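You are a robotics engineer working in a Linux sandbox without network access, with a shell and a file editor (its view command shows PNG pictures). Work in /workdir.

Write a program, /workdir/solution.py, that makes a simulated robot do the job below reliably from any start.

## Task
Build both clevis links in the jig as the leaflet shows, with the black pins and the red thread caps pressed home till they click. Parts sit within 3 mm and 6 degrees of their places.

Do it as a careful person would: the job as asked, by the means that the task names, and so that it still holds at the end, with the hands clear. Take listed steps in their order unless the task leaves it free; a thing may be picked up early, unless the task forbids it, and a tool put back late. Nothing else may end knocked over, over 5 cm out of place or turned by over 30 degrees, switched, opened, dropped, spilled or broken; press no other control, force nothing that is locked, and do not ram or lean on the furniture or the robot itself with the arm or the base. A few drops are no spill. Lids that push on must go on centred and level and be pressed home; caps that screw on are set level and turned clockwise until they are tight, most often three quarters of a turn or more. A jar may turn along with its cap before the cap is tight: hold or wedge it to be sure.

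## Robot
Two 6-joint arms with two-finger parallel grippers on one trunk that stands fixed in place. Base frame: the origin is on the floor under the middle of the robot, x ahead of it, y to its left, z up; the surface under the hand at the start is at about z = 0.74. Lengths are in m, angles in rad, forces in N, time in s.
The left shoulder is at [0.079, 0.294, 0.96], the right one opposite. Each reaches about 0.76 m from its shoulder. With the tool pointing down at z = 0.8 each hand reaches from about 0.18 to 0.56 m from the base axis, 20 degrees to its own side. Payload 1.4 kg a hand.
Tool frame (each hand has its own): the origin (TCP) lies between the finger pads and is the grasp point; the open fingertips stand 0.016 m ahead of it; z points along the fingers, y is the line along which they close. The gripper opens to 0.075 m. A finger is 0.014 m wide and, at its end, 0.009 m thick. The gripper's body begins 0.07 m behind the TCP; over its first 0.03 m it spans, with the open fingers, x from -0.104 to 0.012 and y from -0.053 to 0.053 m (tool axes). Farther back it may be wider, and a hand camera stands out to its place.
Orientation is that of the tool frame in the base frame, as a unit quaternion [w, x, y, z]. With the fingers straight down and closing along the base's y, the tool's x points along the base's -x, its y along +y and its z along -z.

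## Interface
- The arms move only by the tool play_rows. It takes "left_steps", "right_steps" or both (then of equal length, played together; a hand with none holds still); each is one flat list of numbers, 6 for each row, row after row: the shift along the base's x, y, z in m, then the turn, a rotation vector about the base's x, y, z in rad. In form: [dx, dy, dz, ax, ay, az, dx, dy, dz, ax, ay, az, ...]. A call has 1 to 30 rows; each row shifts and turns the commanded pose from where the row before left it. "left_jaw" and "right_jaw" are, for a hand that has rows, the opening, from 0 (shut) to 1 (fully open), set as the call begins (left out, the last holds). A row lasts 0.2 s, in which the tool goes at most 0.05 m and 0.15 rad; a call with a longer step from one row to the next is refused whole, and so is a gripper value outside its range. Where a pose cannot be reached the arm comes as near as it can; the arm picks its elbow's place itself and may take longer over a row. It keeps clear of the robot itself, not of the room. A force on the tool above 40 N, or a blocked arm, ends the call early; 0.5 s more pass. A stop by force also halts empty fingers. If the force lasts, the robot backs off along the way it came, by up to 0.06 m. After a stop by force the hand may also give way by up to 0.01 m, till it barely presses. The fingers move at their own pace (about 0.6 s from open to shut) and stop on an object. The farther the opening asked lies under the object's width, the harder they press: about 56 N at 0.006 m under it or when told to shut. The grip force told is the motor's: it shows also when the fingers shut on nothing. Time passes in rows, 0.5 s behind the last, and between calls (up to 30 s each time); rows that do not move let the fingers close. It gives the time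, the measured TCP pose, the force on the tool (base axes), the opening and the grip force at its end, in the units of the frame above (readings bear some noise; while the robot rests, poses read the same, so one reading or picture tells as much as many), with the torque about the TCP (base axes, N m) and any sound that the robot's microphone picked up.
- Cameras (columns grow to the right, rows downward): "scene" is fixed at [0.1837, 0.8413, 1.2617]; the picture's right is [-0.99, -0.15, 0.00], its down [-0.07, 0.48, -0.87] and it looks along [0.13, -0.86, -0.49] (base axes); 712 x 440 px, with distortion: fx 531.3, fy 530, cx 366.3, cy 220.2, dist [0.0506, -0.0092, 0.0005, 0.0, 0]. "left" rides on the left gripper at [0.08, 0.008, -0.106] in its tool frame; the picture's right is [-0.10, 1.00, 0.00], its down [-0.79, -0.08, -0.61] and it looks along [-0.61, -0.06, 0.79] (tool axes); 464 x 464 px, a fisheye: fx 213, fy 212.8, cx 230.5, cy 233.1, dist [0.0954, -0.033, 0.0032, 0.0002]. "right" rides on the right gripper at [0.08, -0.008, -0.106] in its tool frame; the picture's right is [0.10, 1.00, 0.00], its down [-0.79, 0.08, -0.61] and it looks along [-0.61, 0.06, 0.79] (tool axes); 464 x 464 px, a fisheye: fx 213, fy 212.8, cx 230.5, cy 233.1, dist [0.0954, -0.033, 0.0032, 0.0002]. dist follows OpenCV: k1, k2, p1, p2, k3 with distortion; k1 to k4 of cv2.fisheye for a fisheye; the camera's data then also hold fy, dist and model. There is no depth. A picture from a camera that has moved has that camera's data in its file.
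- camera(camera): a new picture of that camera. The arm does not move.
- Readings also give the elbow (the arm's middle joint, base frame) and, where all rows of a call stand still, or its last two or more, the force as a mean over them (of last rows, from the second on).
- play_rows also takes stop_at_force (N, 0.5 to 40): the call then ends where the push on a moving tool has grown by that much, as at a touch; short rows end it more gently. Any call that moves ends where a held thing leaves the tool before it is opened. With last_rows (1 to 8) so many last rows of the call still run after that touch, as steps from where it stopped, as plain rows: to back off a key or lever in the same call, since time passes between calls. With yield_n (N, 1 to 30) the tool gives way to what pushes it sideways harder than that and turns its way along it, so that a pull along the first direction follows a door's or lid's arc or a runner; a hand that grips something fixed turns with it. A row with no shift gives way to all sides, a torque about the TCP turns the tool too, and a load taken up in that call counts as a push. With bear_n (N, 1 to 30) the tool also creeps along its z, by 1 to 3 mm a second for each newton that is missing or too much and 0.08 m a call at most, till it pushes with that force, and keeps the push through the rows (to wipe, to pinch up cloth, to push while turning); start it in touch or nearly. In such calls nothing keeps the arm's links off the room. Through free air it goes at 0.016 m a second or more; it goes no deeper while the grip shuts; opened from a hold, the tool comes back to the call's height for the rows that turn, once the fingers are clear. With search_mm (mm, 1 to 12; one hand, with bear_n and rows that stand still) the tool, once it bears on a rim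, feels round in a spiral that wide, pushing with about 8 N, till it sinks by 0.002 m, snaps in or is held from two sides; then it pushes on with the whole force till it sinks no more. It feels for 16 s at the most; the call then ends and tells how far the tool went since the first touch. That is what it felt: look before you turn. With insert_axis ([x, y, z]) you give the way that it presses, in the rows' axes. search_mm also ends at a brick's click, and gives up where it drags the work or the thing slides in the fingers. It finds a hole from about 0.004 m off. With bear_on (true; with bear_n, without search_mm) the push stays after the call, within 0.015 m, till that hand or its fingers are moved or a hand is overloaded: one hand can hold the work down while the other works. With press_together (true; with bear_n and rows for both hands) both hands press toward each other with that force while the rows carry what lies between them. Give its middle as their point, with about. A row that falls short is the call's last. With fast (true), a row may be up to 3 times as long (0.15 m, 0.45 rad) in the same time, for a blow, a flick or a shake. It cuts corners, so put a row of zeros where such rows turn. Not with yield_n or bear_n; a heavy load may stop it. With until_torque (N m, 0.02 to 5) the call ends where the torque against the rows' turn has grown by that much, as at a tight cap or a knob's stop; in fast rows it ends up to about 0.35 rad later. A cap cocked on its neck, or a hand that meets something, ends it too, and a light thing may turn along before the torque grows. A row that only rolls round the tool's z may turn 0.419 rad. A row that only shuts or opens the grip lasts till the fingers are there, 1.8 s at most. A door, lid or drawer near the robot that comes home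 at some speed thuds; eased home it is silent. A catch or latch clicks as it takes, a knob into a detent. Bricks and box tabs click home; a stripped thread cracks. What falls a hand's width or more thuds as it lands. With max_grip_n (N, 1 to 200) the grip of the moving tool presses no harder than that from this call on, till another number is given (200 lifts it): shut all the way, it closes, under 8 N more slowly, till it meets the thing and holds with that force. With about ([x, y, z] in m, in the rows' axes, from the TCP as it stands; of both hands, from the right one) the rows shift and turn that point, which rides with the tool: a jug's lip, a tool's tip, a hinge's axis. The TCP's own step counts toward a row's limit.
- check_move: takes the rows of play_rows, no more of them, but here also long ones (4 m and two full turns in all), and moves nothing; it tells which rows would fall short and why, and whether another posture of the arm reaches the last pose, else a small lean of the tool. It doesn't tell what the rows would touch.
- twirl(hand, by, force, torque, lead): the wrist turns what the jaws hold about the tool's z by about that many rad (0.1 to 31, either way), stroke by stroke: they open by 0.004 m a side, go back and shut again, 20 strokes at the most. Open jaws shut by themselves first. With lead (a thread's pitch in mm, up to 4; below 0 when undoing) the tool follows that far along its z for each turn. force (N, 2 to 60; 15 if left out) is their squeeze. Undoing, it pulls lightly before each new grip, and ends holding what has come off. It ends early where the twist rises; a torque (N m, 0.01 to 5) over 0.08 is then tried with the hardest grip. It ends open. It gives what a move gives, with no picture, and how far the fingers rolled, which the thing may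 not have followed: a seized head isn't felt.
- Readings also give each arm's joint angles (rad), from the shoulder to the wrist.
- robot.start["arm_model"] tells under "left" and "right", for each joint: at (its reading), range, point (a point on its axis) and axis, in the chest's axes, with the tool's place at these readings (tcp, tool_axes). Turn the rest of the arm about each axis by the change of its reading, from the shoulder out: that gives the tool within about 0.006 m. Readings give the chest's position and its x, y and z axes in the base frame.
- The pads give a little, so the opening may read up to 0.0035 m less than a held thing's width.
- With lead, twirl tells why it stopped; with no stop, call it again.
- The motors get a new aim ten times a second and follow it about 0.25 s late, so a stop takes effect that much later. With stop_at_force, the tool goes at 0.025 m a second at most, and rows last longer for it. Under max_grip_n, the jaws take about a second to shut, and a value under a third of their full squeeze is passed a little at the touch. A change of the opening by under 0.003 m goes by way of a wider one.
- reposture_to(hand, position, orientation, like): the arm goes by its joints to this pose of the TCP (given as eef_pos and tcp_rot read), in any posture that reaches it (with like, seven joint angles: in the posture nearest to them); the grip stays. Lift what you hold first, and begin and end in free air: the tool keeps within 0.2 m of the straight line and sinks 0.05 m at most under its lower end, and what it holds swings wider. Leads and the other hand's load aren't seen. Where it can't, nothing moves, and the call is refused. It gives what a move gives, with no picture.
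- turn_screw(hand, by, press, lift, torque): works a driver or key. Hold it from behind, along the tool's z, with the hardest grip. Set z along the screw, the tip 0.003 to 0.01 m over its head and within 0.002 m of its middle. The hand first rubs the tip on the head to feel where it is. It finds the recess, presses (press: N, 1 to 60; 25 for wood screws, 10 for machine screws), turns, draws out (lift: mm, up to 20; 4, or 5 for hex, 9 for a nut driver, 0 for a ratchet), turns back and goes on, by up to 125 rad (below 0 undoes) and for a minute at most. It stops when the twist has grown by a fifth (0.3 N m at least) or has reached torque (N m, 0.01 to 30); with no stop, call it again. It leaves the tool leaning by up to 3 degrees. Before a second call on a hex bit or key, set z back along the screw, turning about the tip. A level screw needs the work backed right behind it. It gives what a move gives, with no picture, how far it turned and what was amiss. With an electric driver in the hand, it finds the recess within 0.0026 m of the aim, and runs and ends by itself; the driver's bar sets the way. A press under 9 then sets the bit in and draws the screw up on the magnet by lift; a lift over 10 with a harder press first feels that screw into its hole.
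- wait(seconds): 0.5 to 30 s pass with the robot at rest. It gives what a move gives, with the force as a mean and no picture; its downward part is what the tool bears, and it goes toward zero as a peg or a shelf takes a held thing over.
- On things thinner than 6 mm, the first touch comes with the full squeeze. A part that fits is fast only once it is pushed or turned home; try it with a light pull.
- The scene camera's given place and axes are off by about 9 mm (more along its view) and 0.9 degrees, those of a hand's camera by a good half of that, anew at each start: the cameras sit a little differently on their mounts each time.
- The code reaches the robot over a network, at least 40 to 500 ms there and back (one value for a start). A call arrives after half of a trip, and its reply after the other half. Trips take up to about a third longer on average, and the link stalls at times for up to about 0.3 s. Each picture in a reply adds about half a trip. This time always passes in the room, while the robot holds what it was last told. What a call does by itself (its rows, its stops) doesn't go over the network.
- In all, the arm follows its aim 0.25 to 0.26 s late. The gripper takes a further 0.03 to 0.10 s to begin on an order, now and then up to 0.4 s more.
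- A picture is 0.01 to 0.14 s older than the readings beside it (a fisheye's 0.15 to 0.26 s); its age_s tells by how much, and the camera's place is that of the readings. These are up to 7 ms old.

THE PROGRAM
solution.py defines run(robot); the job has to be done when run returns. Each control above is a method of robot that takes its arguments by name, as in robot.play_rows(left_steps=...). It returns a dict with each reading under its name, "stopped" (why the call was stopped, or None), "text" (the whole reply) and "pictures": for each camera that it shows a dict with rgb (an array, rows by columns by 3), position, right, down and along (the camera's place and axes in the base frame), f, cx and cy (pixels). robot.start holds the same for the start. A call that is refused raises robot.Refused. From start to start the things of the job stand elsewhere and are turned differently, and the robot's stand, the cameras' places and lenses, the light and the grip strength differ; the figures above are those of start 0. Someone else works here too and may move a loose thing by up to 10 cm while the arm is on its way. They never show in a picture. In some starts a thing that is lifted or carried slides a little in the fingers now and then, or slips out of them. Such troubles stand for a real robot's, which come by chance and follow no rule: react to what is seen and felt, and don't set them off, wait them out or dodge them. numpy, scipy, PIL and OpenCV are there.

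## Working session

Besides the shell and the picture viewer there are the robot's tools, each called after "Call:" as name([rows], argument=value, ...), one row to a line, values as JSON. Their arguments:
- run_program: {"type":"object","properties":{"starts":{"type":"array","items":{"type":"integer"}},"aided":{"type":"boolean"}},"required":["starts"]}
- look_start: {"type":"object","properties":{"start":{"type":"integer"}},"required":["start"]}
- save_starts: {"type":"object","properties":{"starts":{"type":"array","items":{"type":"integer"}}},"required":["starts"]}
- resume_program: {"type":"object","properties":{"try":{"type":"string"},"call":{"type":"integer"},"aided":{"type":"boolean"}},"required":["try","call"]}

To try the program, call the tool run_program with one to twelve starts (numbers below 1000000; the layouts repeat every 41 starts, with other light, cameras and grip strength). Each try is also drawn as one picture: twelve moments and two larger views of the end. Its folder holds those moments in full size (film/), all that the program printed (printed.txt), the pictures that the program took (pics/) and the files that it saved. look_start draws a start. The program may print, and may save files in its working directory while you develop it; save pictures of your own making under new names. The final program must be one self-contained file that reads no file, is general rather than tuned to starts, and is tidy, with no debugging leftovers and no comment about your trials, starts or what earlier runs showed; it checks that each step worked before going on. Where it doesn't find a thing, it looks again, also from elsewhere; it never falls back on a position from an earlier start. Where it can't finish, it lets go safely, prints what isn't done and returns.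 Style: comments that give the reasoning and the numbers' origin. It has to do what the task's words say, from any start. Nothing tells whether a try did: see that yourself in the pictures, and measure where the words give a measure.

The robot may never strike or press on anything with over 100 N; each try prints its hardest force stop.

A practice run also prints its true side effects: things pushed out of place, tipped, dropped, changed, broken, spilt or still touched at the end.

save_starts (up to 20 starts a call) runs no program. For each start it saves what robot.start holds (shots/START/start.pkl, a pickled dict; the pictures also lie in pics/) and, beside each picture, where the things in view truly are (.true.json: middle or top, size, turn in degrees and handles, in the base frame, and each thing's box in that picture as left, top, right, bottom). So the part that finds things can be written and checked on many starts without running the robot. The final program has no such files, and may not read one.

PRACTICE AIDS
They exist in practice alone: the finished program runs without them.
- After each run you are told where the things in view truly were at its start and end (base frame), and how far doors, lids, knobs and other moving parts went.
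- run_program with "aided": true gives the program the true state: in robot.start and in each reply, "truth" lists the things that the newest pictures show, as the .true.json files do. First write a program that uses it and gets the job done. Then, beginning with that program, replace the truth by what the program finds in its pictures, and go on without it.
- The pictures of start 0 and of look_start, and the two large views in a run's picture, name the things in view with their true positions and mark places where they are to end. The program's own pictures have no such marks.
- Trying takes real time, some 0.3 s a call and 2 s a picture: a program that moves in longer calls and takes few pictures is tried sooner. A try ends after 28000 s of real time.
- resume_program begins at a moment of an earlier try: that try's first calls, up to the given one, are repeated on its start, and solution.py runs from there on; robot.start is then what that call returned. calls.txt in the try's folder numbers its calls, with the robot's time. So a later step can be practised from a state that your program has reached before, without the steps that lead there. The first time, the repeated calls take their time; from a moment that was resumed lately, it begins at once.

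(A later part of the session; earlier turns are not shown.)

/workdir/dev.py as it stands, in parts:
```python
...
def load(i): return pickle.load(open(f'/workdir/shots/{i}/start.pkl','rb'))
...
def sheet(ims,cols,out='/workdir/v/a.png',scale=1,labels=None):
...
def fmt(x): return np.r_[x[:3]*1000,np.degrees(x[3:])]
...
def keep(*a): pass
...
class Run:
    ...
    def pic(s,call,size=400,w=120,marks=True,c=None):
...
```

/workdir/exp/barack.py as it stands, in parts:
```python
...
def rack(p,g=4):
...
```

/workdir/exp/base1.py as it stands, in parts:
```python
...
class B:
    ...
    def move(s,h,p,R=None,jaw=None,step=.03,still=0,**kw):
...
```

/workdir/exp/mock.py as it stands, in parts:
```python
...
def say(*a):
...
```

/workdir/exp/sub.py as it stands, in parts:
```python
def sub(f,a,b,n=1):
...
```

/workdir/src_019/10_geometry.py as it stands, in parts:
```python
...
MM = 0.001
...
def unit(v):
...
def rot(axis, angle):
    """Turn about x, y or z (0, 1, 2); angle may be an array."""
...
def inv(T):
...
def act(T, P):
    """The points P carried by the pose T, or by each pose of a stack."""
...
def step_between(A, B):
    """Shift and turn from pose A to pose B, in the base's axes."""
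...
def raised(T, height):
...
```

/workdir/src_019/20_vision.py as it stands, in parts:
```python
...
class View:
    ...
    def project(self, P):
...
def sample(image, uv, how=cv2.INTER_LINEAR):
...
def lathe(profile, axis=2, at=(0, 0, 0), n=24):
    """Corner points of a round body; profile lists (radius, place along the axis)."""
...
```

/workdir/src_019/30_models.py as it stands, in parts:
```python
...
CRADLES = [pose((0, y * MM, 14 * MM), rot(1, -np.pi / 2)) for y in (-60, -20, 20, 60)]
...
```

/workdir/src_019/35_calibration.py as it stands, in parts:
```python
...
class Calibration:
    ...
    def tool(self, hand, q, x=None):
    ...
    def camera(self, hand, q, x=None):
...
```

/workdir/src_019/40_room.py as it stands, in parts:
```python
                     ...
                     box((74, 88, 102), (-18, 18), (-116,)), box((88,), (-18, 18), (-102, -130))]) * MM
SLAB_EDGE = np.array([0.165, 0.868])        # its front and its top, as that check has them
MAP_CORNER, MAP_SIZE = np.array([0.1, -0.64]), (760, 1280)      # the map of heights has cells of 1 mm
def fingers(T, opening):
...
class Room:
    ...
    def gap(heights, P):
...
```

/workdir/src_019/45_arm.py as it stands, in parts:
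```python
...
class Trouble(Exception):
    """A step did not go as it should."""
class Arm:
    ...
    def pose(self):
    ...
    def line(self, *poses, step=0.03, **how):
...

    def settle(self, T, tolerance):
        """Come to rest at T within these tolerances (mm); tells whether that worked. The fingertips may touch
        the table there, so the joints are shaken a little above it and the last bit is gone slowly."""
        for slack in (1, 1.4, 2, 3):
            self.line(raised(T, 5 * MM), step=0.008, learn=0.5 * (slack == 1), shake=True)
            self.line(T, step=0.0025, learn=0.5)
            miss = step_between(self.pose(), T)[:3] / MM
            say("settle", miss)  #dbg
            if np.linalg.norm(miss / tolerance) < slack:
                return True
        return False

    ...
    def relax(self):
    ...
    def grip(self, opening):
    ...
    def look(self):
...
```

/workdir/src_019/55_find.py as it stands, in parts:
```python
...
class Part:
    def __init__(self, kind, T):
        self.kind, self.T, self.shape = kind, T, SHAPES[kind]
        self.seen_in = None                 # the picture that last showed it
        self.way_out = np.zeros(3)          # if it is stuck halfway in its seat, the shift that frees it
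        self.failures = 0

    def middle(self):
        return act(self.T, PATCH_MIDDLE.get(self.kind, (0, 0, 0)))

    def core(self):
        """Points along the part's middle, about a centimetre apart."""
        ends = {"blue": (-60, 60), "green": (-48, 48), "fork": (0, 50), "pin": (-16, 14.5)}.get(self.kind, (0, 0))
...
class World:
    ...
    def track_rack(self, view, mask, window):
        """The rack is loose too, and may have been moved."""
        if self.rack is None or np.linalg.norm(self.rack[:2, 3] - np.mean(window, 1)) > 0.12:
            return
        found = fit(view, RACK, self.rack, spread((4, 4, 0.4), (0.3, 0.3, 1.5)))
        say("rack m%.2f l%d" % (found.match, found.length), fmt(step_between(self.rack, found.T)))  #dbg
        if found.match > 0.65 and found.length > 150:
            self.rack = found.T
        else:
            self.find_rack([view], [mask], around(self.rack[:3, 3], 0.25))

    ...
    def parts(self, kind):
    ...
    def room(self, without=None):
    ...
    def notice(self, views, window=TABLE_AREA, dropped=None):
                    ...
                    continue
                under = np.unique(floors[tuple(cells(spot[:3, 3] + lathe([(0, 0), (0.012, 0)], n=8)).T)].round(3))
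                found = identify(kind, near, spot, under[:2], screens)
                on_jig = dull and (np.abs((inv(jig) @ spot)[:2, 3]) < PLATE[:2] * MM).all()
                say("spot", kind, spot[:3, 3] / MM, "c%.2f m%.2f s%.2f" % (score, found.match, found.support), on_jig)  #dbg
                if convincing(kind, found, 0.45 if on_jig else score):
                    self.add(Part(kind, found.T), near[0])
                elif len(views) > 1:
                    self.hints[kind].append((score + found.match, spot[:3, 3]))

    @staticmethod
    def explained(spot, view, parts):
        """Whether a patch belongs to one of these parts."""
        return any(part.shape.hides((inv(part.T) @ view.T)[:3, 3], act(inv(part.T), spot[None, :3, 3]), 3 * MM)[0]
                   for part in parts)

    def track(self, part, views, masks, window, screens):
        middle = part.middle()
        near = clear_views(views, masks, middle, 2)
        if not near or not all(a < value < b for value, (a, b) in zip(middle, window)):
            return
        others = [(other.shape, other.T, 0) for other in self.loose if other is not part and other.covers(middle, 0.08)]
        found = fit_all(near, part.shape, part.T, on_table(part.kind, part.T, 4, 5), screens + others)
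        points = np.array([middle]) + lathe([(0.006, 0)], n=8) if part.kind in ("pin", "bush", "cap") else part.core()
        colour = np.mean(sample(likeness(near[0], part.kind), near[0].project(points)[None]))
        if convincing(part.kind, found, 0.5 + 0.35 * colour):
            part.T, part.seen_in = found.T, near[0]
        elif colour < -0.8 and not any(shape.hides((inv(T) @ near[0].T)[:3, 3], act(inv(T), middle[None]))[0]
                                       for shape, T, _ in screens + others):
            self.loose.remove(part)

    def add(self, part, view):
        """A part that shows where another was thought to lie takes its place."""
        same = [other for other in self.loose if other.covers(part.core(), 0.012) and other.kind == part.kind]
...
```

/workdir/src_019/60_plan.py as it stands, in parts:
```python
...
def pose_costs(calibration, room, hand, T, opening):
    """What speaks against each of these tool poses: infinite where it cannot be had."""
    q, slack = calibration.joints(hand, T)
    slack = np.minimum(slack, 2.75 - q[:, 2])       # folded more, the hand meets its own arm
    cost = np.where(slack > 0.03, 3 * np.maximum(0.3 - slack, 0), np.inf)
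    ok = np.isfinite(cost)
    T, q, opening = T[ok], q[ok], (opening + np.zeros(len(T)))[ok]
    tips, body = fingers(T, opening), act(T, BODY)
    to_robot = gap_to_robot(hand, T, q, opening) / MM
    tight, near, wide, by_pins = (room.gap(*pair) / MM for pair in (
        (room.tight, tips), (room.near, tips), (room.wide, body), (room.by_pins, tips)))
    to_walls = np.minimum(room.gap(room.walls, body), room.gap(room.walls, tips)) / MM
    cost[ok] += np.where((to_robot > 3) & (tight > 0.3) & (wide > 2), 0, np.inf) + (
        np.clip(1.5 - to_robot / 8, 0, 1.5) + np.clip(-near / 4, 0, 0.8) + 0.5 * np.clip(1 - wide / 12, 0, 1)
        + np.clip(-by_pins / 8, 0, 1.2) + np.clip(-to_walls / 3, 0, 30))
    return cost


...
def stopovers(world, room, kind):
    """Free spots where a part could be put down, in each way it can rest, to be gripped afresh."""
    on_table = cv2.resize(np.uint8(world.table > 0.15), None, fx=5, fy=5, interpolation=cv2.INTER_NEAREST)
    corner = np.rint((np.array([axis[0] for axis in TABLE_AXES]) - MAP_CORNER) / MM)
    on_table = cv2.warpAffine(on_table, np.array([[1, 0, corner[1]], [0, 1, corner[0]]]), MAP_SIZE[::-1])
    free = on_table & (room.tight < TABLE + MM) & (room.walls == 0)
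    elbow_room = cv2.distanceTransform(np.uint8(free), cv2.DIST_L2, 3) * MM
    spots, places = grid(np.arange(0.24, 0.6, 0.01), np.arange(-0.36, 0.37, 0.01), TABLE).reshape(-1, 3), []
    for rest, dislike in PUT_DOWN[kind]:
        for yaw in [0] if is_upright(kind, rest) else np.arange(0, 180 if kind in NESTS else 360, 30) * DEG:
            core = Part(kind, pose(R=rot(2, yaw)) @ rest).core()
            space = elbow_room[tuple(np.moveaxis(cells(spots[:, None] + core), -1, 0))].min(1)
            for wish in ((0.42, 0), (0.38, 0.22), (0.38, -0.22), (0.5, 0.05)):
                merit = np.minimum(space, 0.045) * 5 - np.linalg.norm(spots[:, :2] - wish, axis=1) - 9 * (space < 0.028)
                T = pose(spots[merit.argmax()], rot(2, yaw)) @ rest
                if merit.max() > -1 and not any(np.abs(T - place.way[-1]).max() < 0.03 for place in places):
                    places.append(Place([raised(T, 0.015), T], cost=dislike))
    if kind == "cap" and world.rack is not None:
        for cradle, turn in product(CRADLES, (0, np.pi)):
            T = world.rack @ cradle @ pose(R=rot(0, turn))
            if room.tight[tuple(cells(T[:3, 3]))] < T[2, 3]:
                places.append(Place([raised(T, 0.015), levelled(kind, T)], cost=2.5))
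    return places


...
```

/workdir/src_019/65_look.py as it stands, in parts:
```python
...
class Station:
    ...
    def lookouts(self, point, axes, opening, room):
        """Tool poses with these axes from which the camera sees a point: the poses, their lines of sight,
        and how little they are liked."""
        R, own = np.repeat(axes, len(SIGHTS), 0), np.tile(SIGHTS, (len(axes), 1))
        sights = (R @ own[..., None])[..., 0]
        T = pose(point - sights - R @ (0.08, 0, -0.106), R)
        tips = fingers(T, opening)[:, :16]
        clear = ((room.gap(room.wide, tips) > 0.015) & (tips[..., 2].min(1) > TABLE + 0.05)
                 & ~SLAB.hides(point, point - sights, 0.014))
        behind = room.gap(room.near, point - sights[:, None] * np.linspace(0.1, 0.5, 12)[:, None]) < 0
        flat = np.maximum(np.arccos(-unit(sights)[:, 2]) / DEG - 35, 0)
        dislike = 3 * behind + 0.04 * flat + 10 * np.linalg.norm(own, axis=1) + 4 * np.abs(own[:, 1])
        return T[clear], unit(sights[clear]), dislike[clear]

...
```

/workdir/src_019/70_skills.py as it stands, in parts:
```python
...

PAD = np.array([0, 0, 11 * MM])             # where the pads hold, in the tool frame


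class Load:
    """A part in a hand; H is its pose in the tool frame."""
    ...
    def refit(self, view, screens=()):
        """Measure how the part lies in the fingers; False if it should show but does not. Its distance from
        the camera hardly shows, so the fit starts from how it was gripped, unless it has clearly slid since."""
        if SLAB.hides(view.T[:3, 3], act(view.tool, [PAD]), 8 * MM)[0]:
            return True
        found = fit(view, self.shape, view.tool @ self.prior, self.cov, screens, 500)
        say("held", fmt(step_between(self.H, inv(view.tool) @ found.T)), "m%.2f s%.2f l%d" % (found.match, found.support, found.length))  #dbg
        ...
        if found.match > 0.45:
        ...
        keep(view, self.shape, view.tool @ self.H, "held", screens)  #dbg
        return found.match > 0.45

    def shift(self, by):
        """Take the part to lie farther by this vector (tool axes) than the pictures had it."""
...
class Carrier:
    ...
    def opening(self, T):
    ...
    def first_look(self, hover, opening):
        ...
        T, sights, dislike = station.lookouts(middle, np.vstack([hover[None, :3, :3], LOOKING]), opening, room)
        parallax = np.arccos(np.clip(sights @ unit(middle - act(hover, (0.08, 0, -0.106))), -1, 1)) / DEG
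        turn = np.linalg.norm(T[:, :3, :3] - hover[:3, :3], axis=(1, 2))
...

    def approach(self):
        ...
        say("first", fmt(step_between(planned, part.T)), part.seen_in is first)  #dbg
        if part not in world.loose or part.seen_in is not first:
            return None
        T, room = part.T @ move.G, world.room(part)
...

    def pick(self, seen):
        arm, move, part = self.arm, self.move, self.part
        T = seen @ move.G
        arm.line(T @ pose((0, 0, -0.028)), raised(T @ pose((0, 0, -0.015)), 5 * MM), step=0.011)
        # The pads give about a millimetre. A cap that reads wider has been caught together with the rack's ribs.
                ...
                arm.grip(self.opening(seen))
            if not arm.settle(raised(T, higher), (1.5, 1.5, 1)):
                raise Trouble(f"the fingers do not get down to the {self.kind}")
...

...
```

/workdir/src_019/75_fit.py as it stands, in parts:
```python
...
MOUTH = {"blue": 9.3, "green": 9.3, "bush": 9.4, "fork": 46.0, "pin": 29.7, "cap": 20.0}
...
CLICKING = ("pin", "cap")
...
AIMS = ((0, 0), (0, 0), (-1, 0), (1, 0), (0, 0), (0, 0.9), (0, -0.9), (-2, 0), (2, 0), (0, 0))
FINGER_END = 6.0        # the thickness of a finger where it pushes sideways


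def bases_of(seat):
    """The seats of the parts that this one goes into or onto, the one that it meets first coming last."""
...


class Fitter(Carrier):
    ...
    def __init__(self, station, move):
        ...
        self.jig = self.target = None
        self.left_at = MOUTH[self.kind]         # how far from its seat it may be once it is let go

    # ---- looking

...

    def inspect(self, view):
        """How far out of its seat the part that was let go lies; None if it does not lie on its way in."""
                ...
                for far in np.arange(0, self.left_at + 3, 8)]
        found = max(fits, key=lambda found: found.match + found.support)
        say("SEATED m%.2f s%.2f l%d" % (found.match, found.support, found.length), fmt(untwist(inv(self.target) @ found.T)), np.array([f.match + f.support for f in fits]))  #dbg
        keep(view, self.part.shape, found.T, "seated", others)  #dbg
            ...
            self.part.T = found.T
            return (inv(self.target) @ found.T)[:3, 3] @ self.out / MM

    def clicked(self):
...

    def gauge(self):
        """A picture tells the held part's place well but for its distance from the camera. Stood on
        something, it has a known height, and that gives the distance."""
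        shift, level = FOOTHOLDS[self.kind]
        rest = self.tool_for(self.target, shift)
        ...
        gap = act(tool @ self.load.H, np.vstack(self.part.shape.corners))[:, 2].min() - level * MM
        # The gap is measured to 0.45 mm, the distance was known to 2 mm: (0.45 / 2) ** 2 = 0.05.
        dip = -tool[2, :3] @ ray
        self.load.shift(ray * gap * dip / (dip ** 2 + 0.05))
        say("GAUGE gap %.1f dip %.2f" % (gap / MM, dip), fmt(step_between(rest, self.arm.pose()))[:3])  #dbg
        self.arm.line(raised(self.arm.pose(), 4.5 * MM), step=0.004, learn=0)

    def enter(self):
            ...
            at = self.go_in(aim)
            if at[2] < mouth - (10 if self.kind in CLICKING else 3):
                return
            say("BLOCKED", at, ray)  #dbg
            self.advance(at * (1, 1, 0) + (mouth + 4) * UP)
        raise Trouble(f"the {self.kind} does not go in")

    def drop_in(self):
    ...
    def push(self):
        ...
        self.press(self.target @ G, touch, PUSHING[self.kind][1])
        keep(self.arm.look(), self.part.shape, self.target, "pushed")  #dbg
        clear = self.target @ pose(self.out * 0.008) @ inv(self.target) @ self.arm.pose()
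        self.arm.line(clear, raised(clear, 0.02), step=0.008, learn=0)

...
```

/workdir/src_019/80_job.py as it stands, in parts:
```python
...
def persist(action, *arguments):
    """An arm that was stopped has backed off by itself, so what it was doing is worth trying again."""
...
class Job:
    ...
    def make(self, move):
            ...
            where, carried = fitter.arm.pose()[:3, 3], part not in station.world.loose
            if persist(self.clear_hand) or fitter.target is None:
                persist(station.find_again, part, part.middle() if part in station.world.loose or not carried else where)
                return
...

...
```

```bash
cd /workdir && ./lg 19 19 93 130 ' (jig|base|settle|spot|lookout) ' | cut -c1-130; echo; ./lg 19 19 208 240 ' (jig|base|settle|spot|lookout) ' | cut -c1-130; cat exp/t47.py; python3 exp/t47.py 19 bush 3 7 11 12 14 16 19 20 | cut -c1-150
```

```text
  93  179 SEATED m0.87 s0.68 l848 [ 0.1 0.04 0.51 0.07 0.06 -0.46] [1.55 1.56]
  93  179 HOME ('green', 'green', 0)
  93  179 MOVE ('bush', 'blue', 1) left cost 0.0 w20 [ 0.3 -0.17 0.75] -170/0/0 direct
  95  185 first [-1.16 -4.93 0. -0.13 -0.01 -0. ] True
  98  189 hover [-0. -0.03 -0.02 -0.12 -0.01 0. ] m0.91 s0.76 l105
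  98  189 hover [ 0.46 0.73 -0.24 -0.16 0.18 -0. ] m0.83 s0.65 l125
 102  197 width 18.20 20.00 [ 0.37 0. -0.72 -0. 0.01 -0. ]
 104  198 held [-0.25 -0.15 -0.23 0.12 -1.15 -0.04] m0.59 s0.51 l123
 104  198 SLID? [-1.81 0.23 2.73 -0.57 -8.27 0.09] m0.59>0.47 s0.51>0.56
 106  203 held [-0.11 -0.15 -0.19 0.15 0.47 -0.01] m0.87 s0.66 l127
 109  206 held [ 0.06 0.09 0.03 -0.04 0.14 0.02] m0.85 s0.69 l104
 109  206 GAUGE gap -1.5 dip 0.84 [ 1.61 -2.41 -2.47]
 112  211 held [-0.21 -0.03 0.01 -0.05 -0.37 -0.01] m0.74 s0.64 l127
 112  211 line_up [-0.51 -0.54 1.22] [-0.21 -0.18 0.16]
 114  215 held [ 0.06 0.03 -0.04 0.01 0.3 -0.01] m0.75 s0.64 l130
 114  215 line_up [ 0.52 -0.15 0.09] [0.24 0.23 0.26]
 115  217 advance [0. 0. 1.4] [-1.48 -1.56 7.6 ] []
 115  217 BLOCKED [-1.48 -1.56 7.6 ] [-1. -0.07 -0. ]
 116  219 advance [-1.48 -1.56 13.4 ] [-1.89 -2.15 14.38] []
 118  222 held [-0.03 -0.13 -0.05 0.16 -0.16 0.01] m0.77 s0.63 l126
 118  222 line_up [-0.59 1.15 0.52] [-0.36 0.1 -0.07]
 120  225 held [-0.02 0.08 -0.01 -0.24 0.11 -0. ] m0.71 s0.63 l130
 120  225 line_up [-0.51 -0.58 -0.65] [ 0.18 -0.05 -0.25]
 122  228 held [-0.01 0.04 0.05 -0.03 -0.08 0.01] m0.77 s0.64 l130
 122  228 line_up [-0.38 -1.01 -0.6 ] [-0.19 -0.08 0.11]
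 124  232 held [ 0.06 0.01 0.03 0.03 0.06 -0.02] m0.78 s0.65 l130
 124  232 line_up [-0.29 -1.26 0.87] [ 0.04 -0.28 0.04]
 125  234 advance [0. 0. 1.4] [ 0.75 -1.18 7.58] []
 125  234 BLOCKED [ 0.75 -1.18 7.58] [-1. -0.07 -0. ]
 126  235 advance [ 0.75 -1.18 13.4 ] [ 2.04 -0.08 11.28] []
 128  238 held [ 0.16 -0.08 0.05 0.11 0.54 -0.01] m0.84 s0.68 l130
 128  238 line_up [ 2.96 -1.94 -0.91] [0.5 0.35 0.24]
 130  241 held [-0.22 -0. -0.06 0.03 -0.87 0. ] m0.81 s0.64 l128
 130  241 line_up [-1.67 1.48 2.19] [-0.84 -0.24 -0.05]

 208  374 search bush [ 0.3 -0.17 0.75] left ['bush', 'bush', 'bush', 'fork', 'fork', 'fork', 'fork', 'pin', 'pin', 'pin', 'cap', 
 208  374 MOVE ('bush', 'blue', 1) right cost 0.3 w20 [ 0.38 -0.29 0.75] -50/0/0 direct
 211  392 first [-2.17 -1.57 -0. 0.05 0. 0. ] True
 214  396 hover [-0.1 0.14 -0.54 0.05 0.02 0. ] m1.00 s0.80 l119
 214  396 hover [-1.38 2.06 -3.48 -0.03 -0.05 -0. ] m0.81 s0.71 l129
 218  404 width 18.90 20.00 [-0.08 0. -0.54 -0. -0.23 0. ]
 220  406 held [-0.85 0.2 -0.52 -0.34 -0.79 0.01] m0.63 s0.55 l139
 223  413 held [-0.12 0.02 -0.33 0. -0.69 -0.02] m0.75 s0.64 l137
 226  417 held [ 0.12 0.03 -0.08 0.02 0.65 -0.02] m0.71 s0.60 l113
 226  417 GAUGE gap -1.0 dip 0.82 [ 0.81 0.52 -1.87]
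 229  422 held [-0.3 -0.04 0.01 -0.16 0.19 0.02] m0.72 s0.59 l139
 229  422 line_up [0.39 2.56 1.14] [ 0.02 0.07 -0.05]
 231  425 held [ 0.08 -0.02 0.04 0.25 0.23 -0.03] m0.71 s0.58 l115
 231  425 line_up [-0.81 0.87 -5.31] [-0.24 -0.21 0.23]
 233  429 held [-0.07 0.03 0.03 -0.03 0.01 0.03] m0.74 s0.59 l139
 233  429 line_up [-1.08 -0.45 2.24] [ 0.1 0.21 -0.3 ]
 235  432 held [-0.03 -0.17 0.06 -0.02 0.23 -0. ] m0.79 s0.58 l136
 235  432 line_up [ 0.31 -2.22 4.21] [ 0.13 -0.43 -0.24]
 236  435 advance [0. 0. 1.4] [ 0.04 -0.67 7.09] []
 236  435 BLOCKED [ 0.04 -0.67 7.09] [ 0.55 0.83 -0. ]
 237  436 advance [ 0.04 -0.67 13.4 ] [-1.03 -0.98 14.1 ] []
 239  439 held [ 0.01 0.07 -0.01 -0.18 -0.38 0.01] m0.81 s0.60 l136
 239  439 line_up [ 0.74 1.8 -2.91] [0.08 0.63 0.25]
# per move: triangulated lift, and the held part's place in the tool at first and last held fit
exec(open('/workdir/dev.py').read())
np.set_printoptions(precision=1)
import re
n=int(sys.argv[1]);kinds=sys.argv[2].split(',')
for st in sys.argv[3:]:
    R=Run(n,int(st));L=open(R.dir+'/log.txt').read().split('\n');M=[(int(l.split()[0]),l) for l in L if ' MOVE (' in l]+[(99999,'')]
    for (a,l),(b,_) in zip(M,M[1:]):
        if not any("MOVE ('"+k in l for k in kinds) or 'direct' not in l: continue
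        K=[k for k in R.kept if a<k['call']<=b and k['tag']=='held'];seg=[x for x in L if x and x[:4].strip().isdigit() and a<int(x.split()[0])<=b]
        hv=[re.findall(r'-?\d+\.\d*',x.split('[')[1])[2] for x in seg if ' hover ' in x][-1:];g=[x.split()[4] for x in seg if 'GAUGE' in x]
        if K:
            H0,H1=(inv(k['tool'])@k['T'] for k in(K[0],K[-1]))
            print(st,a,l.split('(')[1].split(')')[0].replace("'",''),l.split(']')[1].split()[0],'lift',hv,'H',H0[:3,3]*1000,H1[:3,3]*1000,'gap',g,'blocked',sum('BLOCKED' in x for x in seg))
3 109 bush, green, 1 -40/0/0 lift ['-1.'] H [ 0.5  0.1 16.6] [ 0.   0.1 17.2] gap ['0.6'] blocked 0
3 141 bush, green, -1 -90/0/0 lift ['-2.21'] H [ 1.7  0.2 16. ] [ 1.3  0.1 16.2] gap ['0.3'] blocked 0
3 181 bush, blue, -1 10/0/0 lift ['-1.88'] H [ 0.1  0.1 16.5] [-0.5  0.2 16.6] gap ['0.3'] blocked 0
3 232 bush, blue, 1 0/0/0 lift ['-2.35'] H [-0.8 -0.1 17.4] [-0.9 -0.  17.4] gap ['0.2'] blocked 0
7 91 bush, blue, -1 90/0/-10 lift ['-2.28'] H [ 0.4 -0.1 18. ] [-0.   0.1 18.8] gap ['0.7'] blocked 0
7 122 bush, green, -1 80/0/0 lift ['-2.51'] H [ 0.4  0.2 16.6] [-0.4  0.1 17.6] gap ['1.0'] blocked 0
7 150 bush, blue, 1 -10/0/0 lift ['-2.92'] H [ 0.5 -0.2 17.4] [-0.2 -0.  18. ] gap ['0.8'] blocked 0
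7 198 bush, green, 1 -100/0/10 lift ['-3.52'] H [ 3.5 -0.  18.4] [ 2.8 -0.  19.5] gap ['1.1'] blocked 0
11 140 bush, green, -1 -20/0/0 lift ['-0.32'] H [-1.  -0.1 16.4] [-1.  -0.1 16.4] gap ['1.4', '0.4'] blocked 5
11 233 bush, blue, 1 100/0/0 lift ['-1.09'] H [ 0.9  0.1 17.1] [ 0.1  0.2 18. ] gap ['0.9'] blocked 0
11 267 bush, blue, -1 -70/0/-10 lift ['-0.91'] H [-1.1  0.1 16.7] [-1.4  0.2 17.1] gap ['0.3'] blocked 0
12 87 bush, green, -1 -60/0/0 lift ['-2.07'] H [ 0.3 -0.1 16.6] [-0.5 -0.  17.5] gap ['1.1'] blocked 0
12 117 bush, blue, 1 -40/0/0 lift ['-0.56'] H [ 0.  -0.  16.9] [-1.9  0.1 19.1] gap ['2.7'] blocked 0
12 144 bush, green, 1 40/0/-10 lift ['-0.43'] H [-3.3 -0.1 17.7] [-4.   0.  18.7] gap ['1.2'] blocked 0
12 175 bush, blue, -1 60/0/-20 lift ['-1.4'] H [-3.5  0.  15.7] [-4.1  0.  16.7] gap ['1.1'] blocked 0
14 106 bush, blue, 1 20/0/0 lift ['-2.42'] H [ 1.8  0.  17.7] [ 0.5  0.1 19. ] gap ['1.5'] blocked 0
14 131 bush, blue, -1 -70/0/0 lift ['-2.25'] H [ 0.9  0.  16.7] [ 0.2  0.2 17.5] gap ['0.9'] blocked 0
14 160 bush, green, -1 -60/0/0 lift ['-2.5'] H [ 1.9 -0.1 16.3] [ 1.9 -0.1 16.3] gap ['3.6'] blocked 0
16 91 bush, blue, -1 -50/0/0 lift ['-1.12'] H [ 1.4 -0.  16.6] [-0.   0.1 17.8] gap ['1.6'] blocked 0
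16 122 bush, green, 1 -30/0/0 lift ['-3.13'] H [-0.5  0.  15.3] [-0.7  0.2 15.3] gap ['0.1'] blocked 0
16 151 bush, green, -1 -10/0/0 lift ['-2.9'] H [ 0.5 -0.1 15.5] [-1.   0.1 17.2] gap ['1.9'] blocked 0
16 202 bush, blue, 1 30/0/0 lift ['-1.9'] H [ 1.5  0.  17.6] [ 0.7 -0.2 18. ] gap ['0.9'] blocked 0
19 93 bush, blue, 1 -170/0/0 lift ['-0.24'] H [ 0.6 -0.2 15.7] [ 1.7 -0.1 13.5] gap ['-1.5', '-0.6'] blocked 10
19 208 bush, blue, 1 -50/0/0 lift ['-3.48'] H [-0.5  0.2 15.5] [-0.2  0.2 13.8] gap ['-1.0', '-0.2'] blocked 10
19 332 bush, blue, -1 -10/0/0 lift ['-2.11'] H [-1.   0.1 16.5] [-1.  -0.  16.1] gap ['-0.4'] blocked 0
19 370 bush, blue, 1 50/0/19 lift ['-0.84'] H [ 5.   0.  18.3] [ 4.1  0.2 19.8] gap ['1.4'] blocked 0
19 405 bush, green, 1 20/0/0 lift ['-1.57'] H [-0.7  0.1 15.7] [-0.7  0.1 15.2] gap ['-0.4'] blocked 0
19 449 bush, green, -1 90/0/0 lift ['-1.68'] H [ 0.3  0.1 15.8] [ 0.8  0.1 15.7] gap ['-0.3'] blocked 1
20 112 bush, blue, -1 100/0/0 lift ['-1.14'] H [ 1.2  0.1 17. ] [ 0.6  0.2 17.8] gap ['0.9'] blocked 0
20 143 bush, green, -1 90/0/0 lift ['-1.4'] H [ 1.4  0.2 17. ] [ 0.8  0.3 17.7] gap ['0.7'] blocked 0
20 172 bush, green, 1 50/0/0 lift ['-1.86'] H [ 0.5  0.1 15.8] [ 0.1  0.2 16.1] gap ['0.3'] blocked 0
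20 221 bush, blue, 1 0/0/0 lift ['-0.84'] H [ 0.2  0.1 16.5] [-0.7 -0.1 17.7] gap ['1.3'] blocked 0
```

```bash
cd /workdir && ./lg 19 14 160 216 ' (settle|spot|lookout|hover|held) ' | cut -c1-150; grep -h SEATED runs/019_start*/log.txt | grep -v "l[6-9][0-9][0-9] " | awk '{$1="";$2="";print}' | cut -c1-110 | sort -k4 | awk 'NR%3==0' | head -40
```

```text
 160  288 jig m0.93 l927 [ 0.06 -0.16 0.27 0.03 0.2 -0.06] [0.04 0.12 0.27]
 160  288 base m0.72 l613 [ 0.2 -0.05 0.07 0.18 -0.07 -1.68] blue
 160  288 SEATED m0.87 s0.79 l120 [ 0.31 -0.28 0. -0.28 0.67 -0.04] [1.66 1.64]
 160  288 HOME ('bush', 'blue', -1)
 160  288 MOVE ('bush', 'green', -1) right cost 0.0 w20 [ 0.55 -0.23 0.75] -60/0/0 direct
 162  293 first [ 1.05 0.14 -0. 0.19 -0.1 -0. ] True
 169  305 width 18.40 20.00 [ 0.64 -0. -0.8 -0. -0.11 -0. ]
 173  311 jig m0.00 l0 [0. 0. 0. 0. 0. 0.] [1.29 1.33 1.27]
 173  311 base m0.00 l0 [0. 0. 0. 0. 0. 0.] green
 176  314 jig m0.00 l0 [0. 0. 0. 0. 0. 0.] [1.29 1.33 1.27]
 176  314 base m0.00 l0 [0. 0. 0. 0. 0. 0.] green
 176  314 GAUGE gap 3.6 dip 0.84 [-0.31 -0.56 2.69]
 179  320 jig m0.00 l0 [0. 0. 0. 0. 0. 0.] [1.3 1.33 1.29]
 179  320 base m0.00 l0 [0. 0. 0. 0. 0. 0.] green
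 179  320 line_up [ 0.91 0.95 -0.35] [-0.15 -0.05 0.06]
 181  323 jig m0.00 l0 [0. 0. 0. 0. 0. 0.] [1.3 1.33 1.29]
 181  323 base m0.00 l0 [0. 0. 0. 0. 0. 0.] green
 181  323 line_up [-0.92 1.61 1.1 ] [-0.02 0.03 -0.16]
 183  326 jig m0.00 l0 [0. 0. 0. 0. 0. 0.] [1.3 1.33 1.29]
 183  326 base m0.00 l0 [0. 0. 0. 0. 0. 0.] green
 183  326 line_up [-0.4 -0.29 -0.17] [ 0.14 -0.24 0.06]
 184  328 advance [0. 0. 1.4] [ 0.24 -0.52 3.06] []
 185  330 press 2 [-0.75 -0.4 2.66 -0.01 0.03 0.06] []
 189  334 jig m1.00 l165 [-0.03 0.31 1.22 0.22 -0.04 -0.08] [0.56 0.54 0.56]
 189  334 base m0.00 l0 [ 0. 0. 0. -0. -0. -0.] green
 189  334 SEATED m0.00 s0.00 l0 [ 0. 0. 0. 0. -0. 0.] [0. 0.]
 189  334 PUSH right -15/0/0 9.40
 191  337 jig m0.00 l0 [0. 0. 0. 0. 0. 0.] [1.3 1.33 1.29]
 191  337 base m0.00 l0 [0. 0. 0. 0. 0. 0.] green
 196  348 press 6 [-0.5 -2.25 1.46 -0.5 0.15 0.05] []
 200  352 jig m1.00 l142 [ 0.62 0.81 1.15 0.2 -0.09 -0.07] [0.5 0.53 0.51]
 200  352 base m0.00 l0 [0. 0. 0. 0. 0. 0.] green
 200  352 SEATED m0.00 s0.00 l0 [0. 0. 0. 0. 0. 0.] [0. 0.]
 200  352 PUSH right -15/0/0 9.40
 202  354 jig m0.00 l0 [0. 0. 0. 0. 0. 0.] [1.3 1.33 1.29]
 202  354 base m0.00 l0 [0. 0. 0. 0. 0. 0.] green
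 209  370 press 6 [ 0.16 -1.94 1.34 -0.4 0.17 0.01] []
 213  373 jig m1.00 l141 [ 0.09 0.9 0.72 0.17 -0.05 -0.01] [0.44 0.49 0.47]
 213  373 base m0.00 l0 [0. 0. 0. 0. 0. 0.] green
 213  373 SEATED m0.00 s0.00 l0 [0. 0. 0. 0. 0. 0.] [0. 0.]
 215  375 jig m0.79 l993 [0.16 0.52 0.43 0.23 0.32 0.02] [0.11 0.14 0.3 ]
 215  375 base m0.88 l563 [-0.3 0.03 -0. -0.19 -0.01 -1.29] green
 215  375 SEATED m1.00 s0.83 l129 [ 0.68 -0.57 4.76 0.15 0.39 -0. ] [1.81 1.83]
 215  375 STUCK ('bush', 'green', -1) 4.76
 215  375 MOVE ('bush', 'green', 1) right cost 0.4 w20 [ 0.19 -0.17 0.75] -20/0/-10 direct
  SEATED m0.00 s0.00 l0 [ 0. 0. 0. 0. -0. 0.] [0. 0.]
  SEATED m0.00 s0.00 l0 [ 0. 0. 0. 0. 0. -0.] [0. 0.]
  SEATED m0.00 s0.00 l0 [0. 0. 0. 0. 0. 0.] [0. 0. 0. 0. 0.]
  SEATED m0.00 s0.00 l0 [0. 0. 0. 0. 0. 0.] [0. 0.]
  SEATED m0.00 s0.00 l0 [0. 0. 0. 0. 0. 0.] [0. 0.]
  SEATED m0.89 s0.78 l114 [ 0.19 -0.2 0.19 -0.6 0.58 0.01] [1.67 1.65]
  SEATED m0.85 s0.75 l117 [-0.29 -0.19 0.49 -0.26 0.13 -0.01] [1.6 1.59]
  SEATED m0.78 s0.67 l120 [ 0.2 -0.06 0.26 0.49 0.42 -0.03] [1.45 1.44]
  SEATED m0.96 s0.81 l120 [-0.37 -0.3 1.25 -0.39 0.11 0.03] [1.75 1.77]
  SEATED m0.84 s0.75 l121 [ 0.49 0.5 0.35 -0.55 0.74 -0.01] [1.59 1.59]
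  SEATED m0.92 s0.75 l122 [-0.26 0.21 0.37 -0.58 0.23 0.02] [1.67 1.67]
  SEATED m1.00 s0.79 l124 [-0.07 0.12 0.04 -0.4 0.02 0. ] [1.79 1.79]
  SEATED m0.96 s0.74 l126 [-0.13 0.12 1.19 -0.29 -0.1 0.03] [1.7 1.68]
  SEATED m0.90 s0.74 l129 [ 0.14 -0.57 1.65 0.61 -0.06 0.03] [1.62 1.64]
  SEATED m0.85 s0.75 l130 [ 0.08 -0.09 0.41 -0.21 0.09 0.05] [1.6 1.6]
  SEATED m0.92 s0.82 l134 [-0.09 0.2 0.41 -0.87 0.05 0.01] [1.74 1.73]
  SEATED m0.94 s0.62 l311 [-1.6 0.04 0.16 0.58 -0.01 0.01] [1.56 1.54 0.93 0.51 0.48 0.37]
  SEATED m0.81 s0.68 l393 [-2.29 0.33 -0.18 -0.81 0.55 0.33] [1.49 1.47 0.89 0.64 0.55]
  SEATED m0.88 s0.68 l407 [-2.33 -0.32 -0.08 0.21 0.78 -1.7 ] [1.56 1.55 1.55 0.66]
  SEATED m0.85 s0.74 l414 [-2.3 0.75 -0.11 -0.82 0.6 0.34] [1.59 1.56 1.05 0.79]
  SEATED m0.79 s0.67 l424 [-4.81 -0.31 0.12 -0.69 0.45 -0.01] [1.45 1.46 0.98 0.74 0.76]
  SEATED m0.80 s0.67 l425 [-3.39 0.25 -0.2 1.03 0.5 1.09] [1.46 1.47 0.98 0.86]
  SEATED m0.86 s0.69 l432 [-2.05 -0.2 0.06 -0.07 0.85 -2.03] [1.54 1.55 1.07 0.68]
  SEATED m0.76 s0.55 l434 [-0.09 -1.76 0.56 -3.04 0.05 0.05] [1.31 1.31 1.32 0.67 0.65]
  SEATED m0.73 s0.65 l440 [-2.51 -0.5 -0.09 -0.74 0.41 0.3 ] [1.38 1.38 0.96 0.71 0.75]
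  SEATED m0.73 s0.60 l446 [-2.32 -0.85 0.35 -2. -0.21 0.51] [1.31 1.32 0.92 0.72 0.73]
  SEATED m0.89 s0.74 l497 [ 0.2 0.29 0.45 -0.27 0.07 0.18] [1.63 1.62]
  SEATED m0.88 s0.79 l564 [ 1.18 0.34 0.32 1.31 -0.46 0.28] [1.67 1.66]
```

```bash
cd /workdir && export OMP_NUM_THREADS=1; for s in 3 7 11 12 14 16 19 20; do awk -v s=$s '$3=="MOVE"{if(b)print s,m,b"/"n;m=$1" "$4$5$6" "$7" "$(NF-1);b=0;n=0} $3=="jig"{n++; if($5=="l0"||substr($5,2)+0<150)b++} END{if(b)print s,m,b"/"n}' runs/019_start$s/log.txt; done | sed "s/[()']//g"; python3 - <<'E'
exec(open('/workdir/dev.py').read())
R=Run(19,14)
sheet([R.pic(176,400,464,c=(232,232)),R.pic(189,400,464,c=(232,232)),R.pic(215,400,120)],3)
E
```

```text
11 140 bush,green,-1 left -20/0/0 21/22
11 300 bush,green,1 right 0/0/-10 10/11
11 429 fork,green,1 left 0/0/-25 4/9
11 479 fork,green,-1 left 62/-20/10 2/9
11 532 pin,green,1 left -110/0/0 3/3
11 649 pin,green,-1 right 0/0/0 6/6
14 53 green,green,0 right -65/0/0 2/11
14 160 bush,green,-1 right -60/0/0 9/11
```

View /workdir/v/a.png

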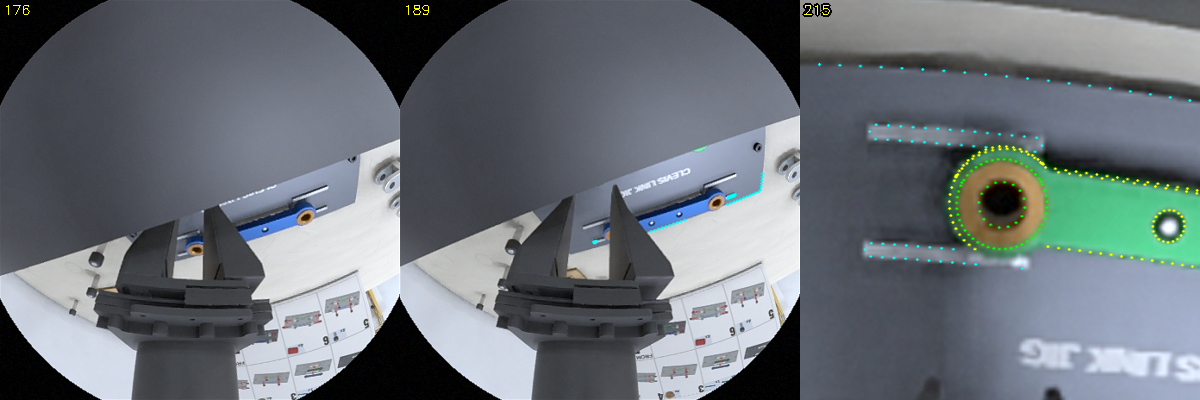

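```bash
cd /workdir && export OMP_NUM_THREADS=1 && cat exp/sub.py && cat > /tmp/ed.py <<'E'
exec(open('/workdir/exp/sub.py').read())
# --- settle
sub('src/45_arm.py','''    def settle(self, T, tolerance):
        """Come to rest at T within these tolerances (mm); tells whether that worked. The fingertips may touch
        the table there, so the joints are shaken a little above it and the last bit is gone slowly."""
        for slack in (1, 1.4, 2, 3):
            self.line(raised(T, 5 * MM), step=0.008, learn=0.5 * (slack == 1), shake=True)
            self.line(T, step=0.0025, learn=0.5)
            miss = step_between(self.pose(), T)[:3] / MM
            say("settle", miss)  #dbg
''','''    def settle(self, T, tolerance, clearance=0.005):
        """Come to rest at T within these tolerances (mm); tells whether that worked. With little clearance under
        the fingertips the joints are shaken higher up, and the table may be met up to 3 mm sooner than reckoned."""
        for slack in (1, 1.4, 2, 3):
            if clearance > 0.012:
                self.line(T, step=0.006, learn=0.5, shake=True)
            else:
                self.line(raised(T, 5 * MM), step=0.008, learn=0.5 * (slack == 1), shake=True)
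                self.line(T, step=0.0025, learn=0.5)
            miss = step_between(self.pose(), T)[:3] / MM
            say("settle", miss, clearance / MM)  #dbg
            miss[2] += np.clip(-miss[2], 0, np.clip(3 - clearance / MM, 0, 2))
''')
sub('src/70_skills.py','''        T = seen @ move.G
        arm.line(T @ pose((0, 0, -0.028))''','''        T, room = seen @ move.G, self.world.room(part)
        clearance = room.gap(room.tight, fingers(part.T @ move.G, self.opening(seen)))
        arm.line(T @ pose((0, 0, -0.028))''')
sub('src/70_skills.py','arm.settle(raised(T, higher), (1.5, 1.5, 1)):','arm.settle(raised(T, higher), (1.5, 1.5, 1), clearance):')
sub('src/70_skills.py','''        return found.match > 0.45

''','''        return found.match > 0.45 or not found.length

''')
sub('src/70_skills.py','''        if part not in world.loose or part.seen_in is not first:
''','''        if part not in world.loose or part.seen_in is not first or part.T[:3, 2] @ planned[:3, 2] < 0:
''')
# --- gauge
sub('src/75_fit.py','''    def gauge(self):
        """A picture tells the held part's place well but for its distance from the camera. Stood on
        something, it has a known height, and that gives the distance."""
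''','''    def grip_higher(self, by):
        """Grip the part afresh where it stands."""
        arm = self.arm
        arm.relax()
        stands = arm.pose() @ self.load.H
        arm.grip(self.opening(stands))
        arm.settle(raised(arm.pose(), by), (1.5, 1.5, 1))
        arm.grip(0)
        self.load = Load(self.part, inv(arm.pose()) @ stands, arm.pose())
        self.load.shift((0, -self.load.H[1, 3], 0))
        say("REGRIP", self.load.H[:3, 3] / MM, arm.width / MM)  #dbg

    def gauge(self, regrip=True):
        """A picture tells the held part's place well but for its distance from the camera. Stood on
        something, it has a known height, and that gives the distance, unless a fingertip touches first."""
''')
sub('src/75_fit.py','''        # The gap is measured to 0.45 mm, the distance was known to 2 mm: (0.45 / 2) ** 2 = 0.05.
        dip = -tool[2, :3] @ ray
        self.load.shift(ray * gap * dip / (dip ** 2 + 0.05))
        say("GAUGE gap %.1f dip %.2f" % (gap / MM, dip), fmt(step_between(rest, self.arm.pose()))[:3])  #dbg
''','''        tips, dip = fingers(tool, self.arm.width)[:, 2].min() - level * MM, -tool[2, :3] @ ray
        if tips > MM:
            # The gap is measured to 0.45 mm, the distance was known to 2 mm: (0.45 / 2) ** 2 = 0.05.
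            self.load.shift(ray * gap * dip / (dip ** 2 + 0.05))
        say("GAUGE gap %.1f tips %.1f dip %.2f" % (gap / MM, tips / MM, dip), fmt(step_between(rest, self.arm.pose()))[:3])  #dbg
        if self.kind == "bush" and regrip and tips < 4.3 * MM:
            # The fingertips would meet the bar before it is clear that the bush has gone in.
            self.grip_higher(6 * MM - tips)
            self.gauge(regrip=False)
            return
''')
sub('src/75_fit.py','''            if at[2] < mouth - (10 if self.kind in CLICKING else 3):
                return
''','''            if at[2] < mouth - ENTERED.get(self.kind, 3):
                return
''')
sub('src/75_fit.py','''        raise Trouble(f"the {self.kind} does not go in")
''','''        raise Blocked(f"the {self.kind} does not go in")
''')
sub('src/75_fit.py','''FINGER_END = 6.0 ''','''ENTERED = {"pin": 10, "cap": 5}     # so far past the mouth it is surely in; a pin has to have reached the bush
FINGER_END = 6.0 ''')
sub('src/75_fit.py','''def bases_of(seat):''','''class Blocked(Trouble):
    """A part that is held as it should be finds no way into its seat."""


def bases_of(seat):''')
# --- inspect
sub('src/75_fit.py','''        self.left_at = MOUTH[self.kind]         # how far from its seat it may be once it is let go
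''','''        self.left_at = MOUTH[self.kind]         # how far from its seat it may be once it is let go
        self.felt = 0.0                         # how far from it the last push ended
''')
sub('src/75_fit.py','''        found = max(fits, key=lambda found: found.match + found.support)
''','''        # Seen from straight above, a part's height hardly shows; then what the fingers felt decides.
        found = max(fits, key=lambda found: found.match + found.support - 0.025 * abs(self.out_by(found.T) - self.felt))
''')
sub('src/75_fit.py','''            return (inv(self.target) @ found.T)[:3, 3] @ self.out / MM
''','''            return self.out_by(found.T)
''')
sub('src/75_fit.py','''    def inspect(self, view):''','''    def out_by(self, T):
        return (inv(self.target) @ T)[:3, 3] @ self.out / MM

    def inspect(self, view):''')
sub('src/75_fit.py','''        keep(self.arm.look(), self.part.shape, self.target, "pushed")  #dbg
''','''        self.felt = self.out_by(self.arm.pose() @ inv(G))
        say("felt", self.felt)  #dbg
''')
# --- caps' direction
sub('src/55_find.py','''        self.failures = 0

''','''        self.failures = 0
        self.sure = 0.0                     # how much speaks for a cap's being this way round

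    def turn_round(self):
        self.T, self.sure = self.T @ pose(R=rot(0, np.pi)), abs(self.sure)

''')
sub('src/55_find.py','''                    self.hints[kind].append((score + found.match, spot[:3, 3]))

''','''                    self.hints[kind].append((score + found.match, spot[:3, 3]))
        for cap in self.parts("cap"):
            if cap.seen_in in views:
                self.orient(cap)

    def in_cradle(self, cap):
        return self.rack is not None and any(
            np.linalg.norm((self.rack @ cradle - cap.T)[:3, 3]) < 0.009 for cradle in CRADLES)

    def orient(self, cap):
        """A cap's outline is much the same either way round. In the rack its opening faces the block. Elsewhere
        the end that shows is the open one if its middle is darker than its rim by more than a fifth."""
        view = cap.seen_in
        toward = unit(view.T[:3, 3] - cap.T[:3, 3]) @ cap.T[:3, 2]
        if self.in_cradle(cap):
            cap.sure = -9 * cap.T[:3, 2] @ self.rack[:3, 0]
        elif abs(toward) > 0.35:
            rings = [view.project(act(cap.T, lathe([(r, np.sign(toward) * 10.85)], n=12) * MM)) for r in (3, 7)]
            middle, rim = np.median(sample(view.rgb, rings)[..., 0], axis=1) + 10
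            cap.sure -= np.sign(toward) * np.clip((np.log(rim / middle) - 0.23) / 0.1, -1, 1)
        say("orient", cap.T[:3, 3], cap.sure, toward, self.in_cradle(cap))  #dbg
        if cap.sure < 0:
            cap.turn_round()

''')
sub('src/55_find.py','np.mean(window, 1)) > 0.12:','np.mean(window, 1)) > 0.17:')
sub('src/60_plan.py','''        for cradle, turn in product(CRADLES, (0, np.pi)):
            T = world.rack @ cradle @ pose(R=rot(0, turn))
''','''        for T in world.rack @ np.array(CRADLES):
''')
# --- blind poses
sub('src/60_plan.py','''    cost[ok] += np.where((to_robot > 3)''','''    # With the camera behind the slab's edge, the hand would have to work blind.
    eye, pad = np.moveaxis(act(T, (EYE, PAD)), -2, 0)
    sight = eye + (pad - eye) * np.clip((eye[:, 2:] - SLAB_EDGE[1]) / (eye - pad)[:, 2:], 0, 1)
    cost[ok] += 2.5 * np.clip((SLAB_EDGE[0] - sight[:, 0]) / 0.012 + 1, 0, 1)
    cost[ok] += np.where((to_robot > 3)''')
sub('src/70_skills.py','''PAD = np.array([0, 0, 11 * MM])             # where the pads hold, in the tool frame


''','')
sub('src/40_room.py','''SLAB_EDGE =''','''EYE, PAD = np.array([0.08, 0, -0.106]), np.array([0, 0, 0.011])      # the camera, and where the pads hold
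SLAB_EDGE =''')
sub('src/70_skills.py','act(hover, (0.08, 0, -0.106))','act(hover, EYE)')
sub('src/65_look.py','R @ (0.08, 0, -0.106), R)','R @ EYE, R)')
# --- job
sub('src/80_job.py','''            if persist(self.clear_hand) or fitter.target is None:
''','''            laid_down = persist(self.clear_hand)
            if laid_down and isinstance(trouble, Blocked) and part.kind == "cap":
                # Perhaps it met the stud with its closed end.
                part.failures, part.sure = part.failures + 1, 9
                part.turn_round()
                return
            if laid_down or fitter.target is None:
''')
E
python3 /tmp/ed.py && cat exp/t22.py exp/t40.py exp/mock.py | cut -c1-220
```

```text
def sub(f,a,b,n=1):
    f='/workdir/'+f;s=open(f).read();assert s.count(a)>=1,(f,a)
    if n==1: assert s.count(a)==1,(f,a,s.count(a))
    open(f,'w').write(s.replace(a,b))
import time;t0=time.time()
exec(open('/workdir/dev.py').read());print('load',time.time()-t0,{k:len(g.G) for k,g in GRIPS.items()})
def ypr(T):
    R=T[:3,:3];y=R[:,1];yaw=np.arctan2(-y[0],y[1]);M=rot(2,-yaw)@R;roll=np.arctan2(M[2,1],M[1,1]);M=rot(0,-roll)@M
    return '%d/%d/%d'%tuple(np.round(np.degrees([yaw,roll,np.arctan2(M[0,2],-M[2,2])])))
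def dry(W,verbose=3.6):
    active='left';out=[];tot=0
    for kind in ('blue','green','bush','fork','pin','cap'):
        seats=[(kind,kind,0)] if kind in NESTS else [(kind,n,e) for n in NESTS for e in(1,-1)]
        for it in range(12):
            parts=[p for p in W.loose if p.kind==kind]
            if not seats or not parts: break
            m=Planner(W,kind).choose(parts,seats,active)
            if m is None: out.append(f'{kind} FAIL {[p.T[:3,3].round(2).tolist() for p in parts]} {seats}');break
            active=m.hand;g=Grips([(m.G,m.width,0)]);c,t=grip_costs(W.calibration,W.room(m.part),m.hand,kind,m.place.way,g,False);T=m.place.way[-1]@TURNS[kind][t[0]]@m.G;tot+=1
            if m.cost>verbose: out.append(f'{kind}{m.goal.seat[1][0]}{m.goal.seat[2]:+d} {m.hand[0]} {m.cost:.1f} w{m.width*1e3:.0f} {m.part.T[0,3]:.2f},{m.part.T[1,3]:.2f} {ypr(m.part.T@m.G)}>{ypr(T)}'+('' if m.place.se
            if m.place.seat: W.loose.remove(m.part);m.part.T=seat_pose(*m.place.seat);W.seated[m.place.seat]=m.part;seats.remove(m.place.seat)
            else: m.part.T=m.place.way[-1]
    return tot,out
if __name__=='__main__':
  WW=pickle.load(open('/workdir/exp/worlds.pkl','rb'))
  for st in map(int,sys.argv[1:]):
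    W=WW[st];W.loose=[Part(p.kind,p.T) for p in W.loose];t0=time.time();n,out=dry(W);print(st,'jig',W.calibration.x[48:50],n,'moves %.0fs'%(time.time()-t0));print(*['    '+o for o in out],sep='\n')
# rebuild the world from a run's survey pictures and compare with the truth; saves worlds for the planner
exec(open('/workdir/dev.py').read())
np.set_printoptions(precision=0)
for st in sys.argv[2:]:
    R=Run(int(sys.argv[1]),int(st));first=R.L['snap'][0]['call'];V=[R.view(c) for c in sorted(R.pics) if c<=first]
    C=Calibration();ok=calibrate(C,V);W=World(C,V);W.notice(V)
    print(st,ok,len(W.loose),[(p.kind,p.T[:3,3]*1000,int(np.arccos(p.T[2,2])/DEG)) for p in W.loose if p.kind=='pin' and p.T[2,2]<.9])
    for p in W.loose: p.seen_in=None;p.shape=None
    pickle.dump(W,open(f'/workdir/exp/world_{st}.pkl','wb'))
exec(open('/workdir/dev.py').read());exec(open('/workdir/exp/fake.py').read());exec(open('/workdir/exp/rec.py').read().split('REC=')[0])
st=int(sys.argv[1]);P=float(sys.argv[2]);rng=np.random.default_rng(st);CNT={}
def say(*a):
    CNT[a[0].split()[0]]=CNT.get(a[0].split()[0],0)+1
    if len(sys.argv)>3 and a[0] in('MOVE','PUSH','TROUBLE','NO MOVE','STUCK','TROUBLE again'): print(*a)
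class F(Fake):
    def play_rows(s,**k):
        d=super().play_rows(**k);f=job.fitter
        for h in HANDS:
            if k.get(h+'_jaw')==0 and f and sys._getframe(3).f_code.co_name=='pick': s.w[h]=d[h+'_gripper_width']=f.move.width-.001
        if sys._getframe(3).f_code.co_name=='press' and rng.random()<.5-4*P: d['heard']='snap'
        if rng.random()<P: d['stopped']='mock'
        return d
r=F(st);job=Job(r);W=pickle.load(open(f'/workdir/exp/world_{st}.pkl','rb')) if os.path.exists(f'/workdir/exp/world_{st}.pkl') else pickle.load(open('/workdir/exp/worlds.pkl','rb'))[st];W.hints={k:[] for k in SHAPES};S=jo
W.loose=[Part(p.kind,p.T) for p in W.loose];TRUE=list(W.loose)
S.look_round=lambda:S.park()
def fit(view,shape,T,cov,screens=(),trials=0): return Fit(T,cov,.9 if rng.random()>10*P else .1,300,.8)
def notice(views,window=None,dropped=None):
    for p in TRUE:
        if p not in W.loose and p not in W.seated.values() and not(job.fitter.load and job.fitter.part is p): W.loose.append(p)
    for p in W.loose: p.seen_in=views[0]
W.notice=notice
t0=time.time();job.build();job.leave();print(st,'undone',job.undone(),'sim %.0f cpu %.0f'%(r.t,time.time()-t0),CNT)
```

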